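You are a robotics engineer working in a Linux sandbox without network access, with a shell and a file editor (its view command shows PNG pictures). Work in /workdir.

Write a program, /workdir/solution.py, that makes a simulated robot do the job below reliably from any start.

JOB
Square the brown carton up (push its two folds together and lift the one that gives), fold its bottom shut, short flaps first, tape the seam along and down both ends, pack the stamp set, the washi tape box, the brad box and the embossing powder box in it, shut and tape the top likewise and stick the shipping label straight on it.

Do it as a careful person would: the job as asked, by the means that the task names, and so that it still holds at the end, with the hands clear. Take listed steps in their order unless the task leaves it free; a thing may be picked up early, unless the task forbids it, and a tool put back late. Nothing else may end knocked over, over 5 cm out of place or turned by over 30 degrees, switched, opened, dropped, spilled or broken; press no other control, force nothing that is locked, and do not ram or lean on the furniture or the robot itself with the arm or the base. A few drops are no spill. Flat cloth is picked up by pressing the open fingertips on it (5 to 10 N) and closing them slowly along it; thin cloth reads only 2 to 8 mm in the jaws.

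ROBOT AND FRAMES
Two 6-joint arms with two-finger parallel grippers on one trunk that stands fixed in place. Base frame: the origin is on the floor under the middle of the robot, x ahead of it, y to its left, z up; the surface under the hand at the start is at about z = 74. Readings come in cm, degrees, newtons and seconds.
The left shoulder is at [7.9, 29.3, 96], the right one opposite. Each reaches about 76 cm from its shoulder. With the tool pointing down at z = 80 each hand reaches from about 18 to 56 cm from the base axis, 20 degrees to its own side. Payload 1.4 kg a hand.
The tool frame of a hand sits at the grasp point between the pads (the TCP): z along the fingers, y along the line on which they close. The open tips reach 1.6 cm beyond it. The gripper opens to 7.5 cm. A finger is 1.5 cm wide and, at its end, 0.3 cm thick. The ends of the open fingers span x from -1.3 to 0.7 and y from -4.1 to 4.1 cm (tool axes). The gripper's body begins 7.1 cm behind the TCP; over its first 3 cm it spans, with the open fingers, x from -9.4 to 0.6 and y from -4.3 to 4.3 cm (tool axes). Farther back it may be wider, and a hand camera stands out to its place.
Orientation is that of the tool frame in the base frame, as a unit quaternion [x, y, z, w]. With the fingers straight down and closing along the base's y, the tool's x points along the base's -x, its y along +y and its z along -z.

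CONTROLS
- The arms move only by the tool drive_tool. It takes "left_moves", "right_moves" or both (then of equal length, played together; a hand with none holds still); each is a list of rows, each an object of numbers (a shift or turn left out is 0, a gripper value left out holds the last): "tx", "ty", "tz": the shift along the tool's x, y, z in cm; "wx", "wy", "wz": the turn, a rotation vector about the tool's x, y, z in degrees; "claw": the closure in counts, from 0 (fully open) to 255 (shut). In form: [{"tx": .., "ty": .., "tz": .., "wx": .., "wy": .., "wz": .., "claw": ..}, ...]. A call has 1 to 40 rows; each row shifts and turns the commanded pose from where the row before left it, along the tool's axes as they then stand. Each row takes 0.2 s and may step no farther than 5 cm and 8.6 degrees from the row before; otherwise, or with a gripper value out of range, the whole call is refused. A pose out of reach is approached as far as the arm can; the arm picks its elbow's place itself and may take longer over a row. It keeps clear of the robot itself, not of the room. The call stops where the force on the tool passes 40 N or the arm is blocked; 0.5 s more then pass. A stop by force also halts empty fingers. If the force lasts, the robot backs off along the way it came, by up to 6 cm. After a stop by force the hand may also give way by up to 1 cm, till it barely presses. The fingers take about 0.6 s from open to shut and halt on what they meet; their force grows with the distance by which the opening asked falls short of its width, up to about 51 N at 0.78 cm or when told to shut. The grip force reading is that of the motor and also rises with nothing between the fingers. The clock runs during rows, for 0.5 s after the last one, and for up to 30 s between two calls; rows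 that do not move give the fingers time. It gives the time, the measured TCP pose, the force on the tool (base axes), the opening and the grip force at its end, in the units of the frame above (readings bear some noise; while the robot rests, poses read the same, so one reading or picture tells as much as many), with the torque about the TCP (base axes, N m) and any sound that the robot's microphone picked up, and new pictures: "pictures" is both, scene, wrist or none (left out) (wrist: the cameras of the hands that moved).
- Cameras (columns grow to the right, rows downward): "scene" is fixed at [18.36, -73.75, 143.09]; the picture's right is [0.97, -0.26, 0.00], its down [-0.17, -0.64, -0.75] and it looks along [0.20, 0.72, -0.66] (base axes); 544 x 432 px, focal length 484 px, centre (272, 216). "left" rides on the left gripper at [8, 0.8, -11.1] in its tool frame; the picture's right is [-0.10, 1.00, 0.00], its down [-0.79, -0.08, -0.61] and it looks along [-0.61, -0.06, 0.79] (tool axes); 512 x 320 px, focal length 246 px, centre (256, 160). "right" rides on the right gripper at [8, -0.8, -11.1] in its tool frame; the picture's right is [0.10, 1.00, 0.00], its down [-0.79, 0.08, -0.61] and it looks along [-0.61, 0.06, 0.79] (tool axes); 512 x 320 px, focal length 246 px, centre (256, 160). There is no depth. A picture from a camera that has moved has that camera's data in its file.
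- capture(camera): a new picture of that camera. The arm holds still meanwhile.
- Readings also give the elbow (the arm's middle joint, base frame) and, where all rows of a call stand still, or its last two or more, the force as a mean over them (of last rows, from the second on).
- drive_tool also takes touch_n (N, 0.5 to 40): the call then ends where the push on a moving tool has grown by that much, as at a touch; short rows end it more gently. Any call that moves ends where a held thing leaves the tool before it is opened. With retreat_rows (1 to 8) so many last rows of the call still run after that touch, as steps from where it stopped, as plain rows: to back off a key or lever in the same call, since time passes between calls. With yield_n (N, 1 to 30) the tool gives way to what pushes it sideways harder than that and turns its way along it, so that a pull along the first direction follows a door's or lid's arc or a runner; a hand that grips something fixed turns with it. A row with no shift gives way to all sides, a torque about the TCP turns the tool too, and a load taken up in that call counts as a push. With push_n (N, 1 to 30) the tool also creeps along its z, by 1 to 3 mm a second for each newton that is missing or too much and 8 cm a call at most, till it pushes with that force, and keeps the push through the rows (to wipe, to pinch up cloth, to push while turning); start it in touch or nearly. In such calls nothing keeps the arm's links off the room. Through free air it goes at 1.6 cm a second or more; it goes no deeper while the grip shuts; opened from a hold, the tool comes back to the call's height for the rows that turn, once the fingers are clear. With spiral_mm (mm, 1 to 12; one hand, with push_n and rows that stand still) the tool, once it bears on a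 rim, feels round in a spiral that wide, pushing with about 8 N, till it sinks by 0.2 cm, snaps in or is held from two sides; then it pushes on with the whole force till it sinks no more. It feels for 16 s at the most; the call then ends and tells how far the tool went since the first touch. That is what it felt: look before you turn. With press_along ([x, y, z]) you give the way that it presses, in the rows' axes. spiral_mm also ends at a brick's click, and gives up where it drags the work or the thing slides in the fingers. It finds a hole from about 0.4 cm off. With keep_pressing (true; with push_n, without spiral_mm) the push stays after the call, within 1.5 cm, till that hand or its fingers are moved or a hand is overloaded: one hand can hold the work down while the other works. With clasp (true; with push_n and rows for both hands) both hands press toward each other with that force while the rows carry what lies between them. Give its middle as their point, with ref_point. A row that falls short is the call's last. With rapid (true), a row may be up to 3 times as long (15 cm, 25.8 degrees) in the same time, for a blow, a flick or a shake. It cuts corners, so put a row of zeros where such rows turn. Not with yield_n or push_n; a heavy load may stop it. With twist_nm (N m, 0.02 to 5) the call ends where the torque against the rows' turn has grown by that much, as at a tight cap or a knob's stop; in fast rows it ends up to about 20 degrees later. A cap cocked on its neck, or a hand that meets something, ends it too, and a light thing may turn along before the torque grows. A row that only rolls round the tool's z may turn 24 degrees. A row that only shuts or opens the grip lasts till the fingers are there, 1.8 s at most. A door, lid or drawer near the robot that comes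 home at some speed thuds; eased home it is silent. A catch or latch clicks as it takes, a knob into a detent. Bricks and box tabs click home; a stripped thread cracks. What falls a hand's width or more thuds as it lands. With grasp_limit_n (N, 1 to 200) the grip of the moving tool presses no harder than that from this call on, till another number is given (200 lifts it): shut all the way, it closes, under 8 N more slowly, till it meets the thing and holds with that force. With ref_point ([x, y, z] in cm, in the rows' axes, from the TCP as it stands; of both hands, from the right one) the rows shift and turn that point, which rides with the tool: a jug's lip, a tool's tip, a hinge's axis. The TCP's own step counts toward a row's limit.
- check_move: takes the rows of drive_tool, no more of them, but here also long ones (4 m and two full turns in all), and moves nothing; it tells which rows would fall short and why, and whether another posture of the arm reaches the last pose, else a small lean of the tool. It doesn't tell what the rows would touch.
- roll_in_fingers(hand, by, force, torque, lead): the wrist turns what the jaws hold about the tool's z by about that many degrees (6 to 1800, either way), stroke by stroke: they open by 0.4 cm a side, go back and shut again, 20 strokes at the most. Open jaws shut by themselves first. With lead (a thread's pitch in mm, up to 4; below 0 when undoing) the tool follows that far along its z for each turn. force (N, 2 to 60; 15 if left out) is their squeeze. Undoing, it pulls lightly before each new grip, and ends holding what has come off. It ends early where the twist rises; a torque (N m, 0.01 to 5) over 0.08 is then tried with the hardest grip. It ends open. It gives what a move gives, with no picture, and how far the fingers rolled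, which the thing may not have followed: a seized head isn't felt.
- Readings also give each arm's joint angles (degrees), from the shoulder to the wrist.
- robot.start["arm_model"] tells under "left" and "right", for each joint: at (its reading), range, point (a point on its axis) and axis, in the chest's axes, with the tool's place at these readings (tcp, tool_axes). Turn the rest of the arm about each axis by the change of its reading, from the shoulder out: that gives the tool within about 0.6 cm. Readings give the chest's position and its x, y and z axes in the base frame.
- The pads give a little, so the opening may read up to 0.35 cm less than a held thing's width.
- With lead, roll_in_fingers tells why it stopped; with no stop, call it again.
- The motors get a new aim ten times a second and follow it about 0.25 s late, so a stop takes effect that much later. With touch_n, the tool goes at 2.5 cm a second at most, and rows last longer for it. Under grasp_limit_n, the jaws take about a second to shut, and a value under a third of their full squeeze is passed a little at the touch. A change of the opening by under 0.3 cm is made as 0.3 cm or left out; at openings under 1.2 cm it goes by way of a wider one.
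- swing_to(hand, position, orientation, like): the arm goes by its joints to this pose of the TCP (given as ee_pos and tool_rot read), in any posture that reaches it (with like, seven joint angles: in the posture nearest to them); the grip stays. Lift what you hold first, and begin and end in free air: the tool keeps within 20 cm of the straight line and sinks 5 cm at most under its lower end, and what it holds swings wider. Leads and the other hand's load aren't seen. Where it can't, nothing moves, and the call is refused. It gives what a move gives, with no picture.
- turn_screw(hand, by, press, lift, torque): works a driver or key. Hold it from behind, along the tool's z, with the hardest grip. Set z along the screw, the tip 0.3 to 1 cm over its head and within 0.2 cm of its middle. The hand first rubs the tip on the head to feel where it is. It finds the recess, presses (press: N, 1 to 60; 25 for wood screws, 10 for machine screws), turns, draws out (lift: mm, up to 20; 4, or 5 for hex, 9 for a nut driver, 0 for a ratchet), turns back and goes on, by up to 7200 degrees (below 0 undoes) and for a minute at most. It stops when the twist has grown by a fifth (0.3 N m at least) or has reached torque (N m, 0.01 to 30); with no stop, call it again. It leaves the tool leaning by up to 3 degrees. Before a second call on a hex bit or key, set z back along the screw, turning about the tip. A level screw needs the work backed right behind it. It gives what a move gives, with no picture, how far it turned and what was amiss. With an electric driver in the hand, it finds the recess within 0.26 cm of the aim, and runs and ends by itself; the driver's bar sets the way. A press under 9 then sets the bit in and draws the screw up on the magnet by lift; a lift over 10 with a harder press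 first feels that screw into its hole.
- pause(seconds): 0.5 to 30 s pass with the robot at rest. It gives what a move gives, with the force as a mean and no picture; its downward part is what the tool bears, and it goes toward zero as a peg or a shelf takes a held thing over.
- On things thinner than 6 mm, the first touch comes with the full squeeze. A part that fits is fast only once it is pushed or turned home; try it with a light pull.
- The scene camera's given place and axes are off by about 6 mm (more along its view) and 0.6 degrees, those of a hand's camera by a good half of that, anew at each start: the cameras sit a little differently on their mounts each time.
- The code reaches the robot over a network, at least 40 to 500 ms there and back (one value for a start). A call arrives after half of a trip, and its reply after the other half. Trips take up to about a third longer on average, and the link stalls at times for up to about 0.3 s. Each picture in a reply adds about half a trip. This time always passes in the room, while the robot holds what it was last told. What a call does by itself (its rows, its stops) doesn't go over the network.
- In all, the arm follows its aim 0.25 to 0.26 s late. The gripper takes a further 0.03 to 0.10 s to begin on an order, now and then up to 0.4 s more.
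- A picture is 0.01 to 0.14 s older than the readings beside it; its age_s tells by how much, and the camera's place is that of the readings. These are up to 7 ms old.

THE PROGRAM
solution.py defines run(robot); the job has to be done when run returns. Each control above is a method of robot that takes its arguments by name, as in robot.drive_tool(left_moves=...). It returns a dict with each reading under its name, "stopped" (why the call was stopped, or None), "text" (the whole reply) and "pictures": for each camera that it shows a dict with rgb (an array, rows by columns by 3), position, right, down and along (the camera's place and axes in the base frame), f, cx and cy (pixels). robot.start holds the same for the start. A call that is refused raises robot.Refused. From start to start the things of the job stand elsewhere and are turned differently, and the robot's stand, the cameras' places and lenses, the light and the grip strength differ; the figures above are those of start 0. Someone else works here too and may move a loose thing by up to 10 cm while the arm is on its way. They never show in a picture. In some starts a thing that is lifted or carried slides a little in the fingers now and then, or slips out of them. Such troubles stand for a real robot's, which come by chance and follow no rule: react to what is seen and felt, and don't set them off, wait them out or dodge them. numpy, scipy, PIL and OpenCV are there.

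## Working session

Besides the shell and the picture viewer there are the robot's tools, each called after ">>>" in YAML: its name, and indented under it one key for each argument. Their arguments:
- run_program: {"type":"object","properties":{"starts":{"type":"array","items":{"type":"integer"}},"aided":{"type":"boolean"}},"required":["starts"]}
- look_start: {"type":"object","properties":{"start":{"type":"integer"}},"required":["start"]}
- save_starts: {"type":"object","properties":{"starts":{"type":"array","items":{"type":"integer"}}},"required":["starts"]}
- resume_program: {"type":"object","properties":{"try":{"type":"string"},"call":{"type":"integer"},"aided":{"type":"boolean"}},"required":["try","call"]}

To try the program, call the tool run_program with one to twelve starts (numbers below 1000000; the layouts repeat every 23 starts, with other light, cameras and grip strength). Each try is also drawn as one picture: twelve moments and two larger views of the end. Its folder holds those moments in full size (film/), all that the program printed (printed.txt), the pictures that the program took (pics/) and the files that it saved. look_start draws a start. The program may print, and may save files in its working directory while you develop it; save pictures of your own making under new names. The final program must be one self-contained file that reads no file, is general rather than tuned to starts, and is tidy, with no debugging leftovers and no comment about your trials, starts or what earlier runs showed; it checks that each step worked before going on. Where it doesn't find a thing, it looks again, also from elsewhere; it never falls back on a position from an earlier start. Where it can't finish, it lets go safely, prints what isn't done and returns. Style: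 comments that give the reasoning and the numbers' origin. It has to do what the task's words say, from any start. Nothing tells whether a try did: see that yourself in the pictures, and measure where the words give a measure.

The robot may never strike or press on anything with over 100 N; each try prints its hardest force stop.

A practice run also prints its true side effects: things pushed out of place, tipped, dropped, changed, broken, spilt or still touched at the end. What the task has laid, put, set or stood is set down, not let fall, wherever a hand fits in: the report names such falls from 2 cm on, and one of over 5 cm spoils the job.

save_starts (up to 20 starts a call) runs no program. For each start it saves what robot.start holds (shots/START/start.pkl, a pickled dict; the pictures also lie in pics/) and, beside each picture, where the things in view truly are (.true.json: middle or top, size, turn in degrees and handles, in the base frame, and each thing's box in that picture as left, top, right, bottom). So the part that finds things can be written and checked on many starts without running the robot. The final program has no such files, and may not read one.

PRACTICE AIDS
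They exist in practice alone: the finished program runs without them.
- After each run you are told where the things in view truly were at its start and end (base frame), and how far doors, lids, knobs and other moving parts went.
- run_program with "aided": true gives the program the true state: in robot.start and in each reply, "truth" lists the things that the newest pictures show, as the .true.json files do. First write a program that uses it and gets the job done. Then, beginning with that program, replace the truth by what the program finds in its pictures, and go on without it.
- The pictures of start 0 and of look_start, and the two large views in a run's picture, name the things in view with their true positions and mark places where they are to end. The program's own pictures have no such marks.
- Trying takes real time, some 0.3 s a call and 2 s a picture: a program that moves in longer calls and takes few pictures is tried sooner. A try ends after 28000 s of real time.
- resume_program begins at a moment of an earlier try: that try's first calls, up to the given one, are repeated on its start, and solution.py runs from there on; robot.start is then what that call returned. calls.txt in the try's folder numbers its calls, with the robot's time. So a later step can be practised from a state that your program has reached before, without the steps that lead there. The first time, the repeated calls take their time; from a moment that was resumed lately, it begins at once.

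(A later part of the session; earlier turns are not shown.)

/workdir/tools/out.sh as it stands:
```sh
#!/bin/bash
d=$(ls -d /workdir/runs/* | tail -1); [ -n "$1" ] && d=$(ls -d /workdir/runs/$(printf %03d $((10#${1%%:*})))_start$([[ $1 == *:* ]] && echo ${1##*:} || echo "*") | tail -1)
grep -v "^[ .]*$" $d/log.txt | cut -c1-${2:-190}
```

```bash
cd /workdir && cat src/h_pack.py
```

```text
# --------------------------------------------------------------------- packing

# For each box: its place in the carton with the hand's lean to the robot, and the grip (pitch, and how far off its
# middle). These leave the most room between the hand, the walls and the boxes before it, and keep the wrist's motor
# off the far long flap. The low boxes go under one short flap and the other end stays empty, so both can bend deep.
SLOTS = dict(zip(GOODS, (((3.2, -5.6, 18), (10, 2)), ((-2.6, 2.4, -8), (-6, -1.6)),
                         ((-2.4, -6.3, 0), (12, 1.6)), ((3.3, 2.8, 15), (-3, -2.1)))))
DROOP = 10  # degrees by which the label hangs below the fingers' line


class PackWork(TapeWork):
    def __init__(self, robot):
        super().__init__(robot)
        self.lifted = []  # the boxes that have been held over the carton
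        self.label_stage = "on the feeder"

    @staticmethod
    def box_aim(thing, p, R, way):
        """The fingers 1.9 cm deep on the box's long sides; the jaws straighten a box that lies askew in them."""
        pitch, along, turned = way
        I = R @ Rz(turned)
        return Aim(p + R @ V(along * np.sign(cos(turned)), 0, thing.height - 0.3), I @ Ry(pitch) @ DOWN, O)

    def rate_grip(self, arm, thing, place, way):
        aim = self.box_aim(thing, *thing.on_table(place), way)
        return self.rate(arm, [aim, backed(aim, 3), backed(aim, 10), aim.moved(7 * Z)], self.obstacles(thing)[1:], (), 6.8)

    def slot_aims(self, carton, thing):
        """From above the flaps down to the floor."""
        (x, y, tilt), grip = SLOTS[thing.name]
        length, width, height = thing.solids[0][1]
        z = CARD - HEIGHT / 2 + height / 2 * cos(tilt) + width / 2 * abs(sin(tilt))
        return [self.box_aim(thing, carton.p + carton.R @ V(x * across, y * along, z + up), carton.R @ Ry(-lean) @ Rz(90), (*grip, 0))
                for across, along, up, lean in ((0.1, 0.7, 17.5, 22), (0.2, 0.85, 11, 4 + tilt / 3), (1, 1, 5, tilt), (1, 1, 0, tilt))]

    def rate_packing(self, carton):
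        """Best where the right hand reaches in and a hand's width is left between the carton and the boxes."""
        goods = [self.things[name] for name in GOODS]
        aims = [aim for thing in goods for aim in self.slot_aims(carton, thing)]
        waiting = [box for thing in goods if thing.p is not None for box in thing.boxes()]
        return min(self.rate(self.right, aims, self.obstacles(self.carton)[1:], (), 5),
                   max(clearance(carton.balls(), waiting) / 4 - 0.5, 0.1))

    def pick(self, arm, thing, way):
        self.seize(arm, thing, lambda place: self.box_aim(thing, *thing.on_table(place), way), 6.8, thing.solids[0][1][1])
        p, R = arm.aim.pose()
        arm.cargo = np.c_[(thing.boxes()[0].corners() - p) @ R, np.full(8, 0.3)]
        self.put_back = functools.partial(self.set_down, arm, thing, arm.aim, thing.place())
        self.move({arm: arm.aim.moved(7 * Z)})

    def set_down(self, arm, thing, aim, place):
        if arm.width > 1.5:
            self.go({arm: aim.moved(7 * Z)}, but=[thing])
            self.move({arm: aim.moved(1.5 * Z)})
            self.settle(arm)
            self.move({arm: aim.moved(-0.3 * Z)}, step=0.6)
            thing.p, thing.R = thing.on_table(place)
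        self.let_go(arm, 6.5)

    def plan_direct(self, thing, place):
        ways = [(*SLOTS[thing.name][1], turned) for turned in (0, 180)]
        return best(ways, lambda way: self.rate_grip(self.right, thing, place, way), 3)

    def grips(self, thing, place):
        """The good ways for either hand to take a box, each with its rating."""
        arms = [arm for arm in self.arms if norm((place - shoulder(arm.sign))[:2]) < 68]
        grips = [(arm, (-pitch, 0, turned + skew)) for skew in (0, 15, -15, 28, -28) for pitch in (0, 15, 30, -15, 45, -30)
                 for turned in (0, 180) for arm in arms]
        for arm, way in grips:
            rating = self.rate_grip(arm, thing, place, way) - abs(wrap(way[2], 180)) / 25
            if rating > -0.3:
                yield arm, way, rating

    def relay(self, thing):
        """Set a box down where the right hand can take it the way it has to go in; False if there is no way to."""
        start, boxes = thing.place(), self.obstacles(thing)[1:] + STAND
        grips = sorted(self.grips(thing, start), key=lambda g: -min(g[2], 2.5))[:8]
        spots = [V(x, y, TABLE + 2) for x in np.arange(self.near_edge + 5, 58, 2.5) for y in np.arange(-44, start[1] + 12, 2.5)]
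        spots = [p for p in spots if grips and clearance(V(*p, 6)[None], boxes) > 0]
        spots.sort(key=lambda p: norm(p[:2] - start[:2]))
        goals = [place for p in spots for place in (V(*p[:2], yaw) for yaw in range(-90, 90, 30))
                 if self.plan_direct(thing, place)[1] > 2]

        def rate(option):
            (arm, way, rating), goal, turned = option
            return min(rating + 1, self.rate_grip(arm, thing, goal, (way[0], 0, turned)))

        option, rating = best(itertools.product(grips, goals, (0, 180)), rate, 2.2)
        self.note("relay", thing, start, len(goals), len(grips), option and (option[0][0].side, option[0][1:], option[1:]), rating)
        if rating < 0:
            return False
        (arm, way, _), goal, turned = option
        self.park(self.other(arm))
        self.pick(arm, thing, way)
        self.set_down(arm, thing, self.box_aim(thing, *thing.on_table(goal), (way[0], 0, turned)), goal)
        return True

    @staticmethod
    def pull_aim(arm, thing, shift, way, share, up=0.0, force=0.0):
        """The back of the shut fingertips on a box's top, near its trailing edge so that it does not tip."""
        pitch, swing, roll = way
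        room = np.array(thing.solids[0][1][:2]) / 2 - 1.2
        p = thing.p + thing.height * Z - unit(shift) * (room / (np.abs(unit(shift) @ thing.R)[:2] + 1e-6)).min()
        out = Rz(math.degrees(math.atan2(*(thing.p - shoulder(arm.sign))[1::-1])) + swing)
        return Aim(p + share * shift + up * Z, out @ Ry(-pitch) @ Rz(roll) @ DOWN, TIP,
                   force * (0.5 * min(share, 1) * unit(shift) - Z))

    def rate_spot(self, thing, place):
        """By the best grip there; a place that is only nearer to the middle of the hands' reach is worth a little, too."""
        nearer = (norm(thing.p[:2] - (35, -5)) - norm(place[:2] - (35, -5))) / 20
        return max(nearer, best(self.grips(thing, place), lambda grip: grip[2], 2.5)[1])

    def make_room(self):
        """Slide the box that is nearest to the carton farther off."""
        balls = self.carton.balls()

        def gap(thing, place):
            return clearance(balls, [Box(*thing.on_table(place), thing.solids[0][1])])

        goods = [self.things[name] for name in GOODS if self.things[name].p is not None]
        if goods:
            thing = min(goods, key=lambda thing: gap(thing, thing.place()))
            self.watch(thing, self.left)
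            self.pull(thing, lambda place: min(self.rate_spot(thing, place), (gap(thing, place) - gap(thing, thing.place())) / 3))

    def pull(self, thing, worth):
        """Slide a box under a fingertip to a place that is worth more."""
        start, boxes = thing.place(), self.obstacles(thing)[1:]
        corners = np.c_[thing.boxes()[0].corners(), np.zeros(8)]
        gap = min(1, clearance(corners, boxes) - 0.2)

        def hand(option):
            shift, arm, way = option
            return self.rate(arm, [self.pull_aim(arm, thing, shift, way, *key) for key in ((0, 0, 4), (1, 0, 4), (0, 6), (1, 6))], boxes)

        def plan(shift):
            goal = start + shift
            if goal[0] < self.near_edge + 5 or min(clearance(corners + k * V(*shift, 0), boxes) for k in (0.3, 0.6, 1)) < gap:
                return None, -9
            ways = itertools.product([shift], self.arms, itertools.product((25, 40, 55, 65), (0, 30, -30), (90, -90)))
            option, rating = best(ways, hand, 2.5)
            return option, min(rating, worth(goal)) if rating > 0 else rating

        shifts = [Rz(angle) @ V(far, 0, 0) for far in (6, 10, 14) for angle in (180, 150, 210, 120, 240, 90, 270, 60, 300, 30, 330, 0)]
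        option, rating = best(map(plan, shifts), lambda plan: plan[1], 2.2)[0]
        self.note("pull", thing, start, option and (option[0], option[1].side, option[2]), rating)
        if rating < 0:
            raise Trouble("the %s is out of reach" % thing.name)
        shift, arm, way = option

        def aim(*key):
            return self.pull_aim(arm, thing, shift, way, *key)

        self.park(self.other(arm))
        self.go({arm: aim(0, 6)}, {arm: 0})
        self.confirm(thing, arm)
        self.move({arm: aim(0, 1)})
        self.settle(arm)
        top = self.land({arm: aim(0)})[arm]
        self.move({arm: [aim(0, top, 4), aim(0.2, top, 4), aim(1, top, 4), aim(1, top)]}, step=0.7)
        self.move({arm: aim(1, 6)})
        thing.p = thing.p + shift

    def fetch(self, thing):
        """Get a box into the right hand."""
        for _ in range(6):
            self.watch(thing, min(self.arms, key=lambda a: norm(shoulder(a.sign) - thing.p)))
            way, rating = self.plan_direct(thing, thing.place())
            if rating > 0.8:
                self.park(self.left)
                return self.pick(self.right, thing, way)
            if not self.relay(thing):
                self.pull(thing, functools.partial(self.rate_spot, thing))
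        raise Trouble("the right hand cannot take the " + thing.name)

    def lower(self, thing):
        """Set the box on the carton's floor; if it lands on a neighbour or a flap, try a little beside."""
        arm = self.right
        self.go({arm: self.slot_aims(self.carton, thing)[0]}, but=[thing])
        self.watch_carton(arm, views=self.look(arm))
        carton = self.carton
        above, entry, hover, floor = aims = self.slot_aims(carton, thing)
        if self.rate(arm, aims, self.obstacles(carton, thing)[1:], (), 5) < -0.5:
            raise Trouble("the carton is not where it was")
        self.lifted.append(thing)
        self.move({arm: above})
        self.settle(arm)
        self.move({arm: entry}, step=1.2)
        for aside in np.sign(SLOTS[thing.name][0][0]) * V(0, 0.6, -0.6, 1.1):
            self.move({arm: hover.moved(aside * carton.R[:, 0])}, step=1.2)
            self.settle(arm, within=0.3)
            self.move({arm: floor.moved(aside * carton.R[:, 0])}, step=0.8)
            self.note("slot", thing, carton.R.T @ (arm.point() - arm.aim.p))
            if arm.point()[2] < floor.p[2] + 1.2:
                break
        else:
            self.move({arm: [hover, entry, above]}, step=1.5)
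            raise Trouble("the %s does not go down" % thing.name)
        arm.cargo, self.put_back = NOTHING, None
        self.grip({arm: arm.width + 1.1})
        self.move({arm: [hover, entry, above]}, step=1.5)

    def top_inside(self, thing, view):
        """Where the box's top shows through the opening: points 0.25 cm apart, in the carton's frame."""
        carton, z = self.carton, CARD + 2 * thing.height - HEIGHT / 2
        grid = np.array(list(itertools.product(np.arange(-6.5, 6.6, 0.25), np.arange(-9.5, 9.6, 0.25), [z])))
        points = carton.p + grid @ carton.R.T
        shown = (view.shows(thing.name, points) & ~carton.hides(view.eye[0], points, -1)).reshape(53, 77).astype(np.uint8)
        for operation, size in ((cv2.MORPH_OPEN, 2), (cv2.MORPH_CLOSE, 3), (cv2.MORPH_OPEN, 5)):  # dark card is speckled
            shown = cv2.morphologyEx(shown, operation, np.ones((size, size)))
        return grid[shown.ravel() > 0]

    def in_carton(self, thing):
        """Whether a third of the box's top (10 square cm) shows, from where the hand is or from somewhere else."""
        for attempt in range(4):
            for view in self.peer(self.right, self.carton.corners(), 28, 42, lean=0.25) if attempt else self.look(self.right):
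                self.note("inside", thing, len(self.top_inside(thing, view)) / 16)
                if len(self.top_inside(thing, view)) / 16 > 10:
                    return True
        return False

    def pack(self, thing):
        self.know_carton()
        if thing not in self.lifted or not self.in_carton(thing):
            self.bring(self.rate_packing, (15, 5, 25), V(40, -20), 0)
            self.fetch(thing)
            self.lower(thing)
            if not self.in_carton(thing):
                raise Trouble("the %s is not in the carton" % thing.name)
        thing.p = None

    def gap_between(self, tall, low, view):
        """The middle of the tall box and the gap to the low one, by their left ends, which the camera looks over."""
        tops = [self.top_inside(thing, view) for thing in (tall, low)]
        if min(map(len, tops)) < 30:
            return V(*SLOTS[tall.name][0][:2], 0), 1.5
        end, before = (np.quantile(top[:, 1], 0.97) for top in tops)
        length = GOODS[tall.name][0]
        return V(np.median(tops[0][:, 0]), end + 0.2 - length / 2, 0), end - length - before

    def close_up(self):
        """Slide the tall boxes up to the low ones under a fingertip, so that a short flap can pass them."""
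        self.know_carton()
        arm, carton, goods = self.right, self.carton, [self.things[name] for name in GOODS]
        for tall, low in ((goods[3], goods[0]), (goods[1], goods[2])):
            above, entry = self.slot_aims(carton, tall)[:2]
            above = above.moved(-2 * carton.R[:, 1])
            self.go({arm: above}, {arm: 0})
            self.check_carton()

            def aim(slid, up, force=0):
                p = middle + V(0, 0.3 - slid, CARD + 2 * tall.height - HEIGHT / 2 + up)
                return Aim(carton.p + carton.R @ p, carton.R @ Ry(-SLOTS[tall.name][0][2]) @ Rz(90) @ Ry(5 * slid - 13) @ DOWN,
                           TIP, -force * carton.R @ V(0, 0.5 * (slid > 0), 1))

            for force in (3, 4, 5):
                middle, gap = self.gap_between(tall, low, self.look(arm)[0])
                self.note("gap", tall, middle, gap)
                if gap < 0.5:
                    break
                far = min(gap + 0.5, 2.5)
                self.move({arm: [entry, aim(0, 3), aim(0, 1)]}, step=1.5)
                self.settle(arm)
                top = self.land({arm: aim(0, 0)})[arm]
                self.move({arm: [aim(0, top, force), aim(far, top, force)]}, step=0.5)
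                self.note("slid", top, carton.R.T @ (arm.point() - arm.aim.p))
                self.move({arm: [aim(far - 0.2, top), aim(far - 0.2, 3), entry, above]}, step=1.5)
        self.watched = []

    # ------------------------------------------------------------------ labelling

    @staticmethod
    def label_aim(p, R, x, z, pitch):
        """The fingers one above the other, pointing along the label."""
        return Aim(p + R @ V(x, 0, z), R @ Ry(-pitch) @ Rz(-90) @ DOWN, O)

    def laying_aims(self, carton):
        """The label hangs from the fingers, so its far end lands first and the hand backs away as it sinks."""
        top, R = carton.p + (HEIGHT / 2 + CARD) * Z, carton.R @ Rz(-90)
        return [self.label_aim(top, R, x, z, 55) for x, z in ((-2.5, 13), (-2.5, 9), (-3, 7), (-4, 5), (-5, 3), (-5.5, 1.6))]

    @staticmethod
    def dab_aim(carton, x, y, up=0.0, force=0.0):
        return Aim(carton.p + carton.R @ V(x, y, HEIGHT / 2 + CARD + up), carton.R @ Ry(-28) @ Rx(10) @ DOWN, TIP, -force * Z)

    def rate_labelling(self, carton):
        boxes, aims = self.obstacles(self.carton), self.laying_aims(carton)
        return min(self.rate(self.left, aims[::5] + [aims[-1].moved(4 * carton.R[:, 1])], boxes),
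                   self.rate(self.right, [self.dab_aim(carton, *key) for key in ((0, -12, 6), (2.5, 4.5), (-2.5, -4.5))], boxes))

    def peel_label(self):
        """Pinch the edge that stands off the feeder, and draw the label off its backing."""
        left, label = self.left, self.label
        self.watch(label, left)

        def pinch(back, up=0.0):
            R = label.R if label.R[0, 0] > 0 else label.R @ Rz(180)
            return self.label_aim(label.p, R, -5.7 - back, 0.4 + up, 62)

        self.go({left: pinch(7, 3.5)}, {left: 3})
        if self.look(left)[0].shows("white", label.p + (CUBE * (9, 6, 0)) @ label.R.T).mean() < 0.5:
            raise Trouble("the label is not where it was")
        self.move({left: pinch(3, 0.6)})
        self.settle(left)
        self.move({left: pinch(0)}, step=0.8)
        self.settle(left)
        self.grip({left: 0})
        self.move({left: [pinch(3, 1.5), pinch(8, 5), pinch(12, 12)]}, step=0.8)
        self.note("peeled", left.width)
        self.label_stage = "in the hand"
        left.cargo = np.array([(0, 0, z, 4) for z in (4, 8)], float)

    def find_label(self, pose, spread):
        """How far the label is off where it should be, by the right hand's camera; pose(offsets) gives its place."""
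        label, (p, R), views = self.label, pose(O), []
        for _ in range(3):
            views += self.peer(self.right, p + label.parts[0][1] @ R.T, 22, 38, unit(-R[:, 2] - Z), 0.3)
            x = O
            for within in (5, 2):
                sights = sights_of(label, views, within, pose(x))
                x = fit_pose(sights, pose, x, spread)
            self.note("label", x, agreement(sights, *pose(x)), len(views))
            if agreement(sights, *pose(x)) > 0.33:
                return x
        return None

    def lay_label(self):
        """It sticks to the lower finger too, so the right hand pins it while the left one lets go."""
        left, right, carton = self.left, self.right, self.carton
        aims = self.laying_aims(carton)
        self.go({left: aims[0].moved(3 * Z)}, pace=0.6)
        p, R = left.pose()

        def hanging(x):
            axes = R @ frame(Y, Z) @ Rz(x[0]) @ Ry(DROOP + x[2])
            return p + R @ V(x[1], 0, 1) + 4.8 * axes[:, 0], axes

        off = self.find_label(hanging, V(15, 1.5, 15))
        if off is None and self.update(self.label, self.peer(right, self.label.p[None], 24, 55) + self.look(self.scene), [4]):
            self.label_stage, left.cargo = "on the feeder", NOTHING
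            raise Trouble("the label has not come off")
        if off is not None and abs(off[0]) > 9:  # it has turned in the fingers; its droop alone can look like 5 degrees
            aims = [Aim(aim.p + aim.R[:, 2], aim.R @ Ry(-off[0]), V(off[1], 0, 1)) for aim in aims]
        self.go({right: self.dab_aim(carton, 0, -14, 6)}, {right: 0})
        self.check_carton()
        left.cargo = NOTHING
        self.move({left: aims[0]})
        self.settle(left)
        self.move({left: aims[1:]}, step=0.7)
        self.label_stage = "laid"
        self.move({right: [self.dab_aim(carton, 0, 0, *key) for key in ((4,), (0,), (0, 10))]}, step=1)
        self.grip({left: 1.2})
        self.move({left: [aims[-1].moved(4 * carton.R[:, 1]), aims[-1].moved(8 * carton.R[:, 1] + 5 * Z)]}, step=0.8)
        self.move({right: [self.dab_aim(carton, 0, 0), self.dab_aim(carton, 0, 0, 3)]})
        self.park(left)

    def stick_label(self):
        if self.label_stage == "on the feeder":
            self.bring(self.rate_labelling, (25, 15, 35), V(40, -14))
            self.peel_label()
        self.watched or self.watch_carton(self.right)
        if self.label_stage == "in the hand":
            self.lay_label()
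        # Wiping would drag the carton along, so the label is dabbed down.
        self.go({self.right: self.dab_aim(self.carton, 0, 0, 3)}, {self.right: 0})
        for x, y in ((0, 4.3), (2.3, 4.3), (2.3, -4.3), (-2.3, -4.3), (-2.3, 4.3)):
            self.move({self.right: [self.dab_aim(self.carton, x, y, *key) for key in ((3,), (0,), (0, 7), (0,), (3,))]}, step=1.5)
        self.watch_carton(self.right)
        top, R = self.carton.p + (HEIGHT / 2 + CARD) * Z, self.carton.R @ Rz(90)
        off = self.find_label(lambda x: (top + R @ V(x[1], x[2], 0), R @ Rz(x[0])), V(20, 3, 3))
        if off is None or abs(off[0]) > 10:
            raise Trouble("the label does not lie straight on the carton")
```

```bash
cd /workdir && tools/out.sh 111:19 200 | sed -n '1,400p' | grep -n -B6 -A1 "Trying again" | cut -c1-200 | head -120
```

```text
169-#356 roll (14.5 5 -22) [1.1 14.6 5.2] 
170-#357 press [-0.0 -0.1 -0.7] 
171-#372 watch C(47.6,-21.7,45.1 s90) 0.39 [90.0 96.0 90.0 102.0] true(48.2,-22.0,85.9,45.0) s87 b:96/99/90/90 t:0/0/-0/1
172-#372 bare [0.0 0.0 1.0] [22.3 21.6 21.7 22.1 22.9 22.4 22.4 21.6 22.0 21.8 21.9 21.8 22.1 22.1 23.0 22.1 22.8 23.4 21.1] 
173-#372 bare [0.0 1.0 0.0] [18.7 2.9 -0.1 0.5] 
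174-#372 bare [-0.0 -1.0 -0.0] [nan nan nan nan] 
175:Trying again: there is a gap in the tape
176-#380 watch C(47.5,-21.8,45.0 s90) 0.34 [90.0 96.0 90.0 102.0] true(48.2,-22.0,85.9,45.0) s87 b:96/99/90/90 t:0/0/-0/1
--
218-#448 roll (8.6 -3.2 -55 -6 1) [-3.1 3.4 -1.2] 
219-#448 heard (rip rip rip rip rip rip rip rip rip) 
220-#449 roll (8.6 -5.6 -55 -6 1) [-2.7 3.4 -3.2] 
221-   >>#450 ['heard: snap']
222-#450 roll (14.5 5 -22) [1.1 14.7 5.1] 
223-#451 press [0.2 -0.0 -0.6] 
224:Trying again: the tape did not stick all the way
225-   >>#458 ["right hand out of reach, approached as far as the arm can: row 1 (row 1: the arm can't take that pose from this posture; short by 0.0 cm and 3.0 degrees)"]
226:Trying again: a pose is out of reach
227-#468 watch C(48.0,-25.3,40.1 s90) 0.33 [90.0 96.0 90.0 102.0] true(48.5,-25.8,85.9,39.6) s87 b:96/99/90/90 t:0/0/-0/1
--
325-#727 slot brad  [0.1 -0.4 0.8] 
326-#730 inside brad  26.0 
327-   real 39 s cpu 4 MARK brad 730 t 1431.6
328-#733 relay embos [59.2 -6.4 -77.5] 178 3 (right ((-45 0 152) 2.9) ([53.2 -11.5 -60.0] 0)) 2.7 
329-#736 confirm embos [0.2 -0.1 -0.7] 0.99 
330-#745 seize embos 0 [-0.3 0.0 -0.3] 
331:Trying again: missed the embossing powder box
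332-#756 watch C(39.7,-26.4,15.1 s90) 0.38 [0.0 -27.0 0.0 -27.0] true(39.7,-26.5,79.0,14.2) s87 b:90/90/90/90 t:-26/-24/-1/0
```

```bash
cd /workdir && tools/out.sh 111:19 200 | sed -n '125,262p' | cut -c1-190; echo ......; tools/out.sh 111:19 200 | grep -n "Trying again\|recover"
```

```text
#296 carried true(44.1,-18.4,87.0,34.4) s87 b:96/99/53/53 t:0/0/-0/2
#297 carried true(44.0,-18.2,85.9,34.2) s87 b:96/99/53/53 t:0/0/-0/2
#304 watch C(43.6,-17.9,35.1 s90) 0.35 [54.0 96.0 51.0 102.0] true(44.0,-18.2,85.9,34.4) s87 b:96/99/53/53 t:0/0/0/1
#304 followed embos [59.9 -5.9 -57.2] 
#309 confirm tape  [-0.4 0.1 -0.6] 0.72 
#318 seize tape  2.2 [0.4 -0.7 0.0] 
#326 watch C(43.7,-17.6,33.0 s90) 0.27 [54.0 96.0 51.0 102.0] true(44.0,-18.2,85.9,34.4) s87 b:96/99/53/53 t:0/0/0/1
#326 followed embos [59.1 -6.2 -75.1] 
#326 gun 1.4 1.5 3 lateral error 0.16
#330 check C(44.2,-18.5,33.0 s90) 0.31 1.0 
#331 press [-0.3 0.1 0.1] 
#335 roll (-11.5 -5.6 20 4) [0.1 -12.6 -5.8] 
   >>#336 ['heard: rip']
#336 roll (-12.6 -3.2 20 6.0 -1) [-0.2 -12.7 -3.3] 
   >>#337 ['heard: rip']
#337 roll (-12.6 -0.5 20 4 -1) [-0.1 -12.5 -0.5] 
#338 roll (-12.6 0.2 20 3 -0.5) [-0.1 -12.2 0.9] 
   >>#339 ['heard: rip']
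#339 roll (-12.6 0.8 20 3 -0.5) [-0.6 -10.0 2.2] 
   >>#340 ['heard: rip']
#340 roll (-10.0 1.9 20 0.5 6) [-0.2 -8.3 2.1] 
   >>#341 ['heard: rip']
#341 roll (-7 2.1 15 1 6) [0.4 -6.3 2.2] 
   >>#342 ['heard: rip']
#342 roll (-3.5 2.2 5 1 6) [-0.2 -2.8 2.1] 
#343 press [-0.8 -0.0 -0.8] 
#345 press [-0.1 -0.0 0.1] 
   >>#346 ['heard: rip']
#346 roll (0 2.1 -5 1 6) [-0.0 0.7 2.0] 
   >>#347 ['heard: rip']
#347 roll (3 2.0 -15 1 6) [0.3 3.6 2.1] 
   >>#348 ['heard: rip']
#348 roll (6 2.1 -33 1 6) [0.4 6.7 1.9] 
   >>#349 ['heard: rip']
#349 roll (9.5 1.9 -55 1 6) [0.1 9.5 1.8] 
#350 roll (10.0 1.8 -55 0.5 3) [0.0 10.0 1.6] 
#351 roll (10.7 1.8 -55 0.5 3) [0.1 11.9 0.2] 
#352 roll (11.9 -0.75 -55 -1.5 0.5) [0.0 11.8 -0.7] 
#353 roll (11.8 -1.3 -55 -1.5 0.5) [-0.0 11.8 -1.2] 
   >>#354 ['heard: rip']
#354 roll (11.8 -3.2 -55 -6 1) [-3.5 6.4 -0.6] 
#354 heard (rip rip rip rip rip rip rip rip rip rip) 
#355 roll (11.8 -5.6 -55 -6 1) [-2.9 6.2 -2.9] 
   >>#356 ['heard: snap']
#356 roll (14.5 5 -22) [1.1 14.6 5.2] 
#357 press [-0.0 -0.1 -0.7] 
#372 watch C(47.6,-21.7,45.1 s90) 0.39 [90.0 96.0 90.0 102.0] true(48.2,-22.0,85.9,45.0) s87 b:96/99/90/90 t:0/0/-0/1
#372 bare [0.0 0.0 1.0] [22.3 21.6 21.7 22.1 22.9 22.4 22.4 21.6 22.0 21.8 21.9 21.8 22.1 22.1 23.0 22.1 22.8 23.4 21.1] 
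#372 bare [0.0 1.0 0.0] [18.7 2.9 -0.1 0.5] 
#372 bare [-0.0 -1.0 -0.0] [nan nan nan nan] 
Trying again: there is a gap in the tape
#380 watch C(47.5,-21.8,45.0 s90) 0.34 [90.0 96.0 90.0 102.0] true(48.2,-22.0,85.9,45.0) s87 b:96/99/90/90 t:0/0/-0/1
#380 bring -37.5 C(44.0,-18.0,35.0 s90) 3 
#385 check C(47.5,-21.8,45.4 s90) 0.32 1.1 
#390 clamp 20.9 ((38 15) (24 60)) [-0.2 0.2 -0.1] [-0.2 -0.1 -0.4] 
#391 carried true(44.3,-17.9,86.7,34.8) s87 b:96/99/90/90 t:0/0/-0/1
#392 carried true(44.2,-17.9,86.0,34.0) s87 b:96/99/90/90 t:0/0/-0/1
#399 watch C(43.8,-17.9,34.5 s90) 0.35 [90.0 96.0 90.0 102.0] true(44.3,-18.1,85.9,34.0) s87 b:96/99/90/90 t:0/0/-0/1
#404 confirm tape  [-0.4 0.1 0.4] 0.72 
#410 seize tape  2.2 [0.3 -0.8 0.0] 
#418 watch C(43.8,-17.6,32.8 s90) 0.27 [90.0 96.0 90.0 102.0] true(44.3,-18.1,85.9,34.0) s87 b:96/99/90/90 t:0/0/-0/1
#418 gun 4.1 1.5 3 lateral error 0.67
#422 check C(44.5,-18.3,31.7 s90) 0.35 0.99 
#423 press [-0.4 1.3 0.0] 
#428 roll (-11.5 -5.6 20 4) [-0.1 -12.6 -5.9] 
   >>#429 ['heard: rip']
#429 roll (-12.6 -3.2 20 6.0 -1) [-0.1 -12.7 -3.3] 
   >>#430 ['heard: rip']
#430 roll (-12.6 -0.5 20 4 -1) [-0.2 -12.6 -0.2] 
#431 roll (-12.6 0.2 20 3 -0.5) [-0.2 -12.5 0.4] 
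   >>#432 ['heard: rip']
#432 roll (-12.6 0.8 20 3 -0.5) [-0.2 -12.0 1.2] 
#433 roll (-12.6 1.4 20 3 -0.5) [-0.5 -8.7 2.5] 
   >>#434 ['heard: rip']
#434 roll (-8.7 1.9 20 0.5 6) [0.0 -7.6 2.2] 
   >>#435 ['heard: rip']
#435 roll (-7 2.2 15 1 6) [0.3 -5.9 2.2] 
   >>#436 ['heard: rip']
#436 roll (-3.5 2.2 5 1 6) [0.1 -2.4 2.2] 
#437 press [-0.2 -0.0 -0.4] 
#439 press [-0.6 0.8 -0.5] 
   >>#440 ['heard: rip']
#440 roll (0 2.2 -5 1 6) [0.0 1.1 2.2] 
   >>#441 ['heard: rip']
#441 roll (3 2.2 -15 1 6) [0.4 4.0 2.1] 
   >>#442 ['heard: rip']
#442 roll (6 2.1 -33 1 6) [0.1 6.5 2.0] 
   >>#443 ['heard: rip']
#443 roll (9.5 2.0 -55 1 6) [1.1 12.4 -0.5] 
#444 roll (10.0 -0.49 -55 0.5 3) [-0.1 11.8 -2.3] 
#445 roll (11.8 -3.0 -55 -1.5 0.5) [-1.2 10.8 -2.4] 
#446 roll (10.8 -3.6 -55 -1.5 0.5) [-0.4 9.7 -2.9] 
#447 roll (9.7 -4.2 -55 -1.5 0.5) [-0.4 8.6 -3.7] 
#448 roll (8.6 -3.2 -55 -6 1) [-3.1 3.4 -1.2] 
#448 heard (rip rip rip rip rip rip rip rip rip) 
#449 roll (8.6 -5.6 -55 -6 1) [-2.7 3.4 -3.2] 
   >>#450 ['heard: snap']
#450 roll (14.5 5 -22) [1.1 14.7 5.1] 
#451 press [0.2 -0.0 -0.6] 
Trying again: the tape did not stick all the way
   >>#458 ["right hand out of reach, approached as far as the arm can: row 1 (row 1: the arm can't take that pose from this posture; short by 0.0 cm and 3.0 degrees)"]
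Trying again: a pose is out of reach
#468 watch C(48.0,-25.3,40.1 s90) 0.33 [90.0 96.0 90.0 102.0] true(48.5,-25.8,85.9,39.6) s87 b:96/99/90/90 t:0/0/-0/1
#468 bring -37.5 C(44.0,-18.0,35.0 s90) 3 
#473 check C(48.1,-25.5,40.3 s90) 0.28 0.99 
#477 clamp 21.0 ((38 15) (24 60)) [-0.2 0.1 0.3] [0.0 -0.1 -0.7] 
#478 carried true(44.2,-18.1,86.7,35.0) s87 b:96/99/90/90 t:0/0/-0/1
#479 carried true(44.2,-18.3,86.2,34.4) s87 b:96/99/90/90 t:0/0/-0/1
#486 watch C(43.8,-18.0,34.6 s90) 0.35 [90.0 96.0 90.0 102.0] true(44.2,-18.3,85.9,34.4) s87 b:96/99/90/90 t:0/0/-0/1
#491 confirm tape  [-0.3 0.2 -0.3] 0.72 
#499 seize tape  2.2 [0.3 -0.4 0.2] 
#507 watch C(43.7,-18.1,34.2 s90) 0.32 [90.0 96.0 90.0 102.0] true(44.2,-18.3,85.9,34.4) s87 b:96/99/90/90 t:0/0/-0/1
#507 gun -1.2 1.7 3 lateral error -0.78
#511 check C(43.8,-18.6,35.2 s90) 0.35 1.0 
#512 press [-0.4 1.4 0.1] 
#516 roll (-11.5 -5.6 20 4) [0.9 -12.3 -6.0] 
   >>#517 ['heard: rip']
#517 roll (-12.3 -3.2 20 6.0 -1) [0.6 -12.5 -3.5] 
   >>#518 ['heard: rip']
#518 roll (-12.3 -0.5 20 4 -1) [0.6 -12.2 -0.5] 
#519 roll (-12.3 0.2 20 3 -0.5) [0.7 -12.0 -0.1] 
#520 roll (-12.3 0.8 20 3 -0.5) [0.6 -11.7 0.7] 
#521 roll (-12.3 1.4 20 3 -0.5) [-0.2 -8.9 2.1] 
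   >>#522 ['heard: rip']
#522 roll (-8.9 1.9 20 0.5 6) [0.9 -7.8 1.7] 
   >>#523 ['heard: rip']
#523 roll (-7 1.7 15 1 6) [1.2 -6.4 1.7] 
   >>#524 ['heard: rip']
#524 roll (-3.5 1.7 5 1 6) [0.8 -2.8 1.7] 
#525 press [-0.2 -0.0 0.1] 
#527 press [-0.2 -0.0 0.2] 
   >>#528 ['heard: rip']
#528 roll (0 1.7 -5 1 6) [0.7 0.7 1.6] 
   >>#529 ['heard: rip']
#529 roll (3 1.6 -15 1 6) [0.9 3.7 1.7] 
   >>#530 ['heard: rip']
#530 roll (6 1.7 -33 1 6) [1.2 6.7 1.6] 
   >>#531 ['heard: rip']
......
175:Trying again: there is a gap in the tape
224:Trying again: the tape did not stick all the way
226:Trying again: a pose is out of reach
331:Trying again: missed the embossing powder box
480:Trying again: stopped in row 8 (right hand): the held thing left the tool; the commanded pose is now the measured one
482:Trying again: cannot find the tape gun
484:Trying again: cannot find the tape gun
486:Trying again: cannot find the tape gun
498:    self.recover()
500:  File "solution.py", line 2738, in recover
```

```bash
cd /workdir && cat src/g_tape.py
```

```text
# ---------------------------------------------------------------------- taping

# The gun's handle is taken with the camera over the roll: only so can the wrist turn it nose down.
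GRIP, HOLD, HANDLE_WIDTH = V(-5.8, -1.7, -0.4), Ry(-20) @ np.diag([1.0, -1.0, -1.0]), 2.1
GUN_WEIGHT, GUN_MIDDLE = 4.5, V(2.5, 0, 0)
GUN_BALLS = np.array([(*p, 2.8) for p in ring(ROLL, 2.3)[::3]] + [(x, -1.8, 0, 1.7) for x in range(-14, -2, 3)]
                     + [(*p, z, 1.3) for p in (ROLLER[:2], (12.5, -2.8), (10.5, -3.5)) for z in (-1.6, 0, 1.6)])
NOSE_DOWN = frame(-X, -Z)  # the gun's axes in the carton's
# The roller's way: y, z over the rim, the gun's lean, and the push along y and downward. The roller's radius
# is 1.2. On the far wall the gun has to lean by over 50 degrees, or its blade meets the rim and cuts.
WALL, TOP, TAIL, NEAR_LEAN, FAR_LEAN = END + 1.2, CARD + 1.5, 5.6, 20, -55
OWN_TAIL = 3.2  # lower down the roller may be on the other strip's tail, and a snap there means no gap
FIRST_HALF = [(-7, 15), (-3.5, 5)]
SECOND_HALF = [(0, -5), (3, -15), (6, -33), (9.5, FAR_LEAN)]
CUT = [(WALL + 1.5, -5.3, -45), (WALL + 4, -4, -33), (WALL + 3, 5, -22)]
STICK, PRESS = 6, 15  # N: tape takes from about 4 on; the left hand keeps the carton from sliding away under that
BAND = np.linspace(V(10.3, -2, 0.1), V(13.1, -5.9, 0.1), 8)  # the middle of the tape between the roll and the roller
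TAPE_WIDTH = 4.8


class TapeWork(CartonWork):
    def __init__(self, robot):
        super().__init__(robot)
        self.gun_home = self.gun_rest = None
        self.hold = HOLD  # the tool's axes in the gun's frame
        self.steer = 0.0  # how far beside the seam the roller is sent, so that it runs on it
        self.strips = 0

    def gun_point(self, point, p, G, push=O):
        """The aim that brings this point of the held gun to p, with the gun's axes G."""
        return Aim(p, G @ self.hold, (point - GRIP) @ self.hold, push)

    def held_gun(self):
        """Its load and its shape in the tool's axes."""
        return (GUN_WEIGHT, (GUN_MIDDLE - GRIP) @ self.hold), np.c_[(GUN_BALLS[:, :3] - GRIP) @ self.hold, GUN_BALLS[:, 3]]

    def bear_gun(self):
        self.right.load, self.right.cargo = self.held_gun()

    # ------------------------------------------------------- the gun on the table

    def slide_aim(self, place, way):
        back, pitch = way
        p, G = self.gun.on_table(place)
        return Aim(p + G @ V(-back, *GRIP[1:]), G @ Ry(-pitch) @ DOWN, O)

    def plan_slide(self, start, goal):
        def rate(way):
            aims = [self.slide_aim(place, way) for place in (start, goal)]
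            return self.rate(self.right, aims + [backed(aim, 10) for aim in aims], self.obstacles(self.gun)[1:], (), 5)

        return best(itertools.product((7.5, 10, 12.5), (0, 15, -10, 30)), rate, 3)

    def slide_gun(self, goal):
        arm, start = self.right, self.gun.place()
        way, rating = self.plan_slide(start, goal)
        if rating < -0.5:
            raise Trouble("the tape gun is out of reach")
        self.seize(arm, self.gun, lambda place: self.slide_aim(place, way), 5.5, HANDLE_WIDTH)
        self.move({arm: [self.slide_aim(start + share * (goal - start), way) for share in (0.33, 0.67, 1)]}, 1, 3)
        self.settle(arm, within=0.6)
        self.gun.p, self.gun.R = self.gun.on_table(goal)
        self.let_go(arm, 5)
        self.watch(self.gun, arm)

    def lift_aims(self, place, tip):
        """The gun would sag in the jaws if lifted flat, so it is first tipped up on the rim of its roll.

        The rim is drawn back meanwhile, or the roll would swing over by its own width and push the carton.
        """
        p, G = self.gun.on_table(place)
        rim = ROLL + V(0, 4.9, -2.8)
        aims = [self.gun_point(rim, p + G @ (rim - 6.5 * sin(angle) * Y), G @ Rx(-angle)) for angle in (0, tip)]
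        return aims + [aims[1].moved(9 * Z)]

    def plan_lift(self, place):
        def rate(tip):
            aims = self.lift_aims(place, tip)
            boxes = self.obstacles(self.gun)[1:]
            with as_if_holding(self.right, self.held_gun()[0], NOTHING):
                rating = self.rate(self.right, aims[1:], boxes, (), 5)
            return min(rating, self.rate(self.right, [aims[0], backed(aims[0], 10)], boxes, (), 5)) * min(1, tip / 60)**2

        return best((70, 60, 45), rate, 2.6)

    def stage_gun(self):
        """Slide it aside, out of the carton's way, and turn it till the wrist can take it."""
        self.watch(self.gun, self.right)
        start = self.gun.place()
        if self.gun_home is None:
            self.gun_home = start
        roll = self.gun.on_table(self.gun_home)[0] + Rz(self.gun_home[2]) @ ROLL
        boxes, trial = self.obstacles(self.gun)[1:] + STAND, make_things()["tape gun"]

        def rate(place):
            trial.p, trial.R = trial.on_table(place)
            balls = np.c_[trial.p + GUN_BALLS[:, :3] @ trial.R.T, GUN_BALLS[:, 3]]
            rating = min(self.plan_lift(place)[1], 1 + clearance(balls, boxes))
            return min(rating, self.plan_slide(start, place)[1], self.plan_slide(self.gun_home, place)[1]) \
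                if rating > 0 else rating

        # The table is only known to reach as far as the handle lay, 6 cm beyond the roll's middle.
        options = sorted(itertools.product(range(0, -17, -4), (-6, -3, 0, 3), range(10, 71, 5)),
                         key=lambda o: -o[0] / 2 + 2 * o[1] + o[2] / 5)
        places = [V(*(roll + V(dx, dy, 0) - Rz(self.gun_home[2] + a) @ ROLL)[:2], self.gun_home[2] + a)
                  for dx, dy, a in options if roll[0] + dx > self.near_edge + 3]
        goal, rating = best(places, rate, 2.6)
        self.note("stage", start, goal, rating)
        if rating < 0:
            raise Trouble("no place from which to take the tape gun")
        self.slide_gun(goal)

    def restore_gun(self):
        for _ in range(3):
            self.watch(self.gun, self.right)
            off = self.gun.place() - self.gun_home
            if norm(off[:2]) < 2 and abs(wrap(off[2])) < 10:
                return
            self.slide_gun(self.gun.place() - V(*off[:2], wrap(off[2])))
        raise Trouble("the tape gun is not back in its place")

    def take_gun(self):
        arm = self.right
        self.watch(self.gun, arm)
        if self.plan_lift(self.gun.place())[1] < 0.5:
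            self.stage_gun()
        tip = self.plan_lift(self.gun.place())[0]
        self.seize(arm, self.gun, lambda place: self.lift_aims(place, tip)[0], 5.5, HANDLE_WIDTH)
        _, tipped, up = self.lift_aims(self.gun.place(), tip)
        self.move({arm: tipped}, swing=4)
        self.bear_gun()
        self.gun_rest, self.gun.p, self.put_back = self.gun.place(), None, self.lay_gun_down
        self.move({arm: up}, step=0.9)

    def lay_gun_down(self):
        arm = self.right
        flat, tipped, up = self.lift_aims(self.gun_rest, self.plan_lift(self.gun_rest)[0])
        if arm.width > HANDLE_WIDTH / 2:
            self.go({arm: up}, pace=0.7)
            self.move({arm: tipped}, step=1)
            arm.load = None
            self.move({arm: flat}, swing=4)
        self.gun.p, self.gun.R = self.gun.on_table(self.gun_rest)
        self.hold = HOLD
        self.let_go(arm, 5.5)

    # -------------------------------------------------------- the gun in the hand

    def measure_gun(self, views):
        """The gun turns in the jaws at times, and the roller has to keep within 1.4 cm of the seam.

        The band of tape is found in the same pictures as the carton, so the camera's own error cancels.
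        """
        p, R = self.right.pose()
        across, angles = np.arange(-3.9, 4, 0.2), np.arange(-25, 25, 0.25)
        inside = np.abs(across) < TAPE_WIDTH / 2
        points = p + np.array([(BAND[:, None] + across[:, None] * Z - GRIP) @ (R @ HOLD.T @ Ry(a)).T for a in angles])
        scores = sum(view.shows("tape", points).mean(1) @ np.where(inside, 1, -1.5) for view in views) / inside.sum()
        if scores.max() < 0.4:
            raise Trouble("cannot see how the tape gun sits in the hand")
        angle = angles[scores > 0.85 * scores.max()].mean()
        self.hold = Ry(-angle) @ HOLD
        self.bear_gun()
        self.note("gun", angle, scores.max(), len(views))
        if abs(angle) > 12:
            raise Trouble("the tape gun has turned in the jaws")

    def gun_aim(self, carton, y, z, lean, along=0.0, down=0.0):
        G = carton.R
        return self.gun_point(ROLLER, carton.p + G @ V(0, y, HEIGHT / 2 + z), G @ Rx(lean) @ NOSE_DOWN, G @ V(0, along, -down))

    @staticmethod
    def press_aim(carton, way, up=0.0, force=0.0):
        """The left fingertips on the top, at x and y, the hand swung, laid over and rolled so far."""
        x, y, swing, lean, roll = way
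        return Aim(carton.p + carton.R @ V(x, y, HEIGHT / 2 + CARD + up),
                   carton.R @ Rz(-swing) @ Rx(-lean) @ Rz(-roll) @ DOWN,
                   V(0.6, 0, 1.6) if roll > 45 else V(-0.3, 0.3, 1.6), -force * Z)

    def plan_taping(self, carton):
        """The left hand first holds both flaps ahead of the gun, then the far one beside the gun's way."""
        shut = carton.folded(0, 90, 90)
        boxes, left, right = self.obstacles(self.carton, self.gun), self.left, self.right
        top = [(y, TOP, lean, 1, STICK) for y, lean in FIRST_HALF[-1:] + SECOND_HALF[1::2]]
        keys = [(-WALL - 2.5, -TAIL, NEAR_LEAN), (-WALL, -TAIL, NEAR_LEAN, STICK), *top, (WALL, -2, FAR_LEAN, -STICK),
                (WALL, -TAIL, FAR_LEAN, -STICK), *CUT[1:]]
        near, far = ([self.gun_aim(shut, *key) for key in part] for part in (keys[:3], keys[2:]))
        with as_if_holding(right, *self.held_gun()):
            ratings = [self.rate(right, near + far[1:], boxes, (), HANDLE_WIDTH)]
            if ratings[0] < 0:
                return None, ratings[0]

            def rate(way, guns, width, force):
                aims = [self.press_aim(shut, way, *key) for key in ((0,), (0, force), (6.5 if width else 3,))]
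                rating = self.rate(left, aims, boxes, shut.boxes(), width)
                widths = {left: width / 2, right: HANDLE_WIDTH}
                return min(rating, *(2 * self.apart({left: aims[1], right: gun}, widths) - 1 for gun in guns)) \
                    if rating > 0 else rating

            ahead = best([(0, 6, 0, lean, 90) for lean in (40, 48, 32, 56)], lambda way: rate(way, near, 7, PRESS), 2.5)
            beside = best([(5.6, y, swing, lean, roll) for y in (6, 8.5) for lean in (77, 68, 55) for roll in (90, 15)
                           for swing in (40, 50, 60, 30, 20)], lambda way: rate(way, far, 0, PRESS), 2)
        return (ahead[0], beside[0]), min(*ratings, ahead[1], beside[1])

    def roll(self, *keys, step=0.5):
        """Move the roller through these keys; gives the y and z that it has got to."""
        carton, aside = self.carton, (0, 0, 0.7, -0.7)[self.strips % 4]
        aims = [self.gun_aim(carton, *key) for key in keys]
        self.move({self.right: [aim.moved((self.steer + aside) * carton.R[:, 0], aim.push) for aim in aims]}, step=step, swing=3)
        x, y, z = carton.R.T @ (self.right.point() - carton.p) - HEIGHT / 2 * Z
        self.steer = np.clip(self.steer - 0.6 * (x - aside), -1, 1)
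        self.note("roll", keys[-1], V(x, y, z))
        return y, z

    def roll_along(self, keys, y, z):
        """Along the top, from the height that the roller has been found at, so that it presses as much as told."""
        for goal, lean in keys:
            if goal > y:
                y, z = self.roll((goal, min(z, TOP + 0.5), lean, 1, STICK))
                if y < goal - 2 or z < 0.3 and y < 8:
                    raise Trouble("the roller does not run along the top")
        return z

    def roll_up(self):
        """Up the near wall. The arm is soft, so the wall is felt for and the roller pressed down only past the rim."""
        wall = self.roll((-WALL, -TAIL, NEAR_LEAN), (-WALL, -TAIL, NEAR_LEAN, 4))[0]
        if abs(wall + WALL) > 2.5:
            raise Trouble("the roller missed the carton's end")
        for force in STICK + V(0, 2):
            self.roll((wall, -TAIL, NEAR_LEAN, force), (wall, -OWN_TAIL, NEAR_LEAN, force, -1))
            if "rip" in self.heard:
                break
        else:
            raise Trouble("the tape does not take")
        self.heard = []
        self.roll((wall, -1, NEAR_LEAN, force, -1), (wall, -0.5, NEAR_LEAN, 4, -1))
        y = wall
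        for height in np.arange(0.2, 4, 0.6):
            y, z = self.roll((max(wall, y - 1.2), height, NEAR_LEAN, 3, -0.5))
            if y > wall + 2.4 and z > 0.8:  # its axle is a whole radius past the rim
                return self.roll_along(FIRST_HALF, *self.roll((y, TOP, NEAR_LEAN, 0.5, STICK)))
        raise Trouble("the roller does not get over the rim")

    def roll_down(self, top):
        """Over the far rim till the roller drops, and only well below it hard against the wall, or it would jump back up."""
        top = self.roll_along(SECOND_HALF, -END, top)
        for ahead in np.arange(10, 15, 0.7):
            wall, z = self.roll((ahead, top, FAR_LEAN, 0.5, 3), step=0.3)
            if z < top - 0.9:
                break
        else:
            raise Trouble("the roller does not find the far rim")
        for down in np.arange(2.5, 7, 0.6):
            wall, z = self.roll((wall, top - down, FAR_LEAN, -1.5, 0.5), step=0.3)
            if z < top - 2.6:
                break
        else:
            raise Trouble("the roller does not get down the far end")
        before = len(self.heard)
        self.roll((wall, z, FAR_LEAN, -STICK, 1), (wall, -OWN_TAIL, FAR_LEAN, -STICK, 1), step=0.3)
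        whole = "snap" not in self.heard and "rip" in self.heard[before:] and self.heard.count("rip") >= 8
        self.note("heard", self.heard)
        self.roll((wall, -TAIL, FAR_LEAN, -STICK, 1), step=0.3)
        return whole

    def lay_strip(self):
        """Up the near end, along the seam, down the far end. Tape rips as it comes off the roll, and snaps at a gap."""
        left, right = self.arms
        waiting = [self.gun_aim(self.carton, -WALL - gap, z, NEAR_LEAN) for z in (1, -2, -5) for gap in (6, 4.5)]
        self.go({right: best(waiting, lambda aim: self.rate(right, [aim], self.obstacles(), (), HANDLE_WIDTH), 2.5)[0]}, pace=0.7)
        points = np.vstack([self.carton.corners()[::3], np.tile(right.point(), (12, 1))])
        views = sum((self.peer(left, points, 30, 46, unit(self.carton.R @ V(0, -slant, -1)), 0.2) for slant in (0.2, 0.7)), [])
        self.measure_gun(self.watch_carton(left, views=views))
        carton = self.carton
        ways, rating = self.plan_taping(carton)
        if rating < -0.5:
            raise Trouble("no room for the tape gun")
        ahead, beside = ways

        def press(way, *keys):
            self.move({left: [self.press_aim(carton, way, *key) for key in keys]}, step=0.8)
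            self.note("press", carton.R.T @ (left.point() - left.aim.p))

        self.go({left: self.press_aim(carton, ahead, 8)}, {left: 7})
        self.check_carton()
        self.watched, self.doubts = [], [carton.folded(0, 54, 54), carton.folded(0, 90, 90)]
        press(ahead, (6.5,), (3, 3), (0, 9), (0, PRESS))
        if left.point()[2] > left.aim.p[2] + 1.8:
            raise Trouble("the long flaps do not lie down")
        self.grip({left: 3.5})
        carton.flaps[0, ::2], self.heard, self.steer = 90, [], 0
        self.move({right: [self.gun_aim(carton, -WALL - gap, -TAIL, NEAR_LEAN) for gap in (4, 2.5)]})
        self.settle(right)
        top = self.roll_up()
        press(ahead, (0,), (4,))
        self.go({left: self.press_aim(carton, beside, 3)}, {left: 0})
        press(beside, (0,), (0, PRESS))
        whole = self.roll_down(top)
        self.roll(*CUT)
        press(beside, (0,), (3,))
        self.park(left)
        if not whole:
            raise Trouble("the tape did not stick all the way")

    def bare_spots(self, views, path, normal):
        """How many points of a line on the carton are no redder than the card beside it in any picture that has them.

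        Seen at a slant, the tape still raises red against green by 7 %; bare card differs by 2 %.
        """
        carton, most = self.carton, np.full(len(path), np.nan)
        for view in views:
            points = carton.p + (path[:, None] + np.outer((-4.2, -3.6, -1.2, -0.6, 0.6, 1.2, 3.6, 4.2), X)) @ carton.R.T
            pixels = view.project(points)
            if unit(view.eye[0] - points.mean((0, 1))) @ carton.R @ normal > 0.2:
                red = np.log(cv2.GaussianBlur(view.rgb, (0, 0), 0.8)[view.index(pixels)] + 4.0) @ V(1, -1, 0)
                redder = red[:, 2:6].mean(1) - np.maximum(red[:, :2].mean(1), red[:, 6:].mean(1))
                most = np.fmax(most, np.where(view.sees(pixels).all(1), redder, np.nan))
        self.note("bare", normal, 100 * most)
        return (most < 0.04).sum()

    def check_tape(self):
        """Look at the seam and at both ends."""
        carton = self.carton
        ends = {arm: V(0, arm.sign * END, HEIGHT / 2) - np.outer((1, 2, 3, 4), Z) for arm in self.arms}
        views = sum((self.peer(arm, carton.p + ends[arm] @ carton.R.T, 22, 44, unit(carton.R @ V(0, -arm.sign, -1)), 0.3)
                     for arm in self.arms), [])
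        views += self.watch_carton(*self.arms)
        bare = self.bare_spots(views, V(0, 0, HEIGHT / 2 + CARD) + np.outer(np.arange(-9, 10), Y), Z)
        if bare + sum(self.bare_spots(views, ends[arm], arm.sign * Y) for arm in self.arms) > 1:
            raise Trouble("there is a gap in the tape")

    def tape(self):
        self.bring(lambda carton: self.plan_taping(carton)[1], (35, 28, 42, 20), V(43, -18))
        self.take_gun()
        try:
            self.lay_strip()
            self.lay_gun_down()
            self.check_tape()
        except Trouble:
            self.strips += 1
            raise
        self.strips = 0
```

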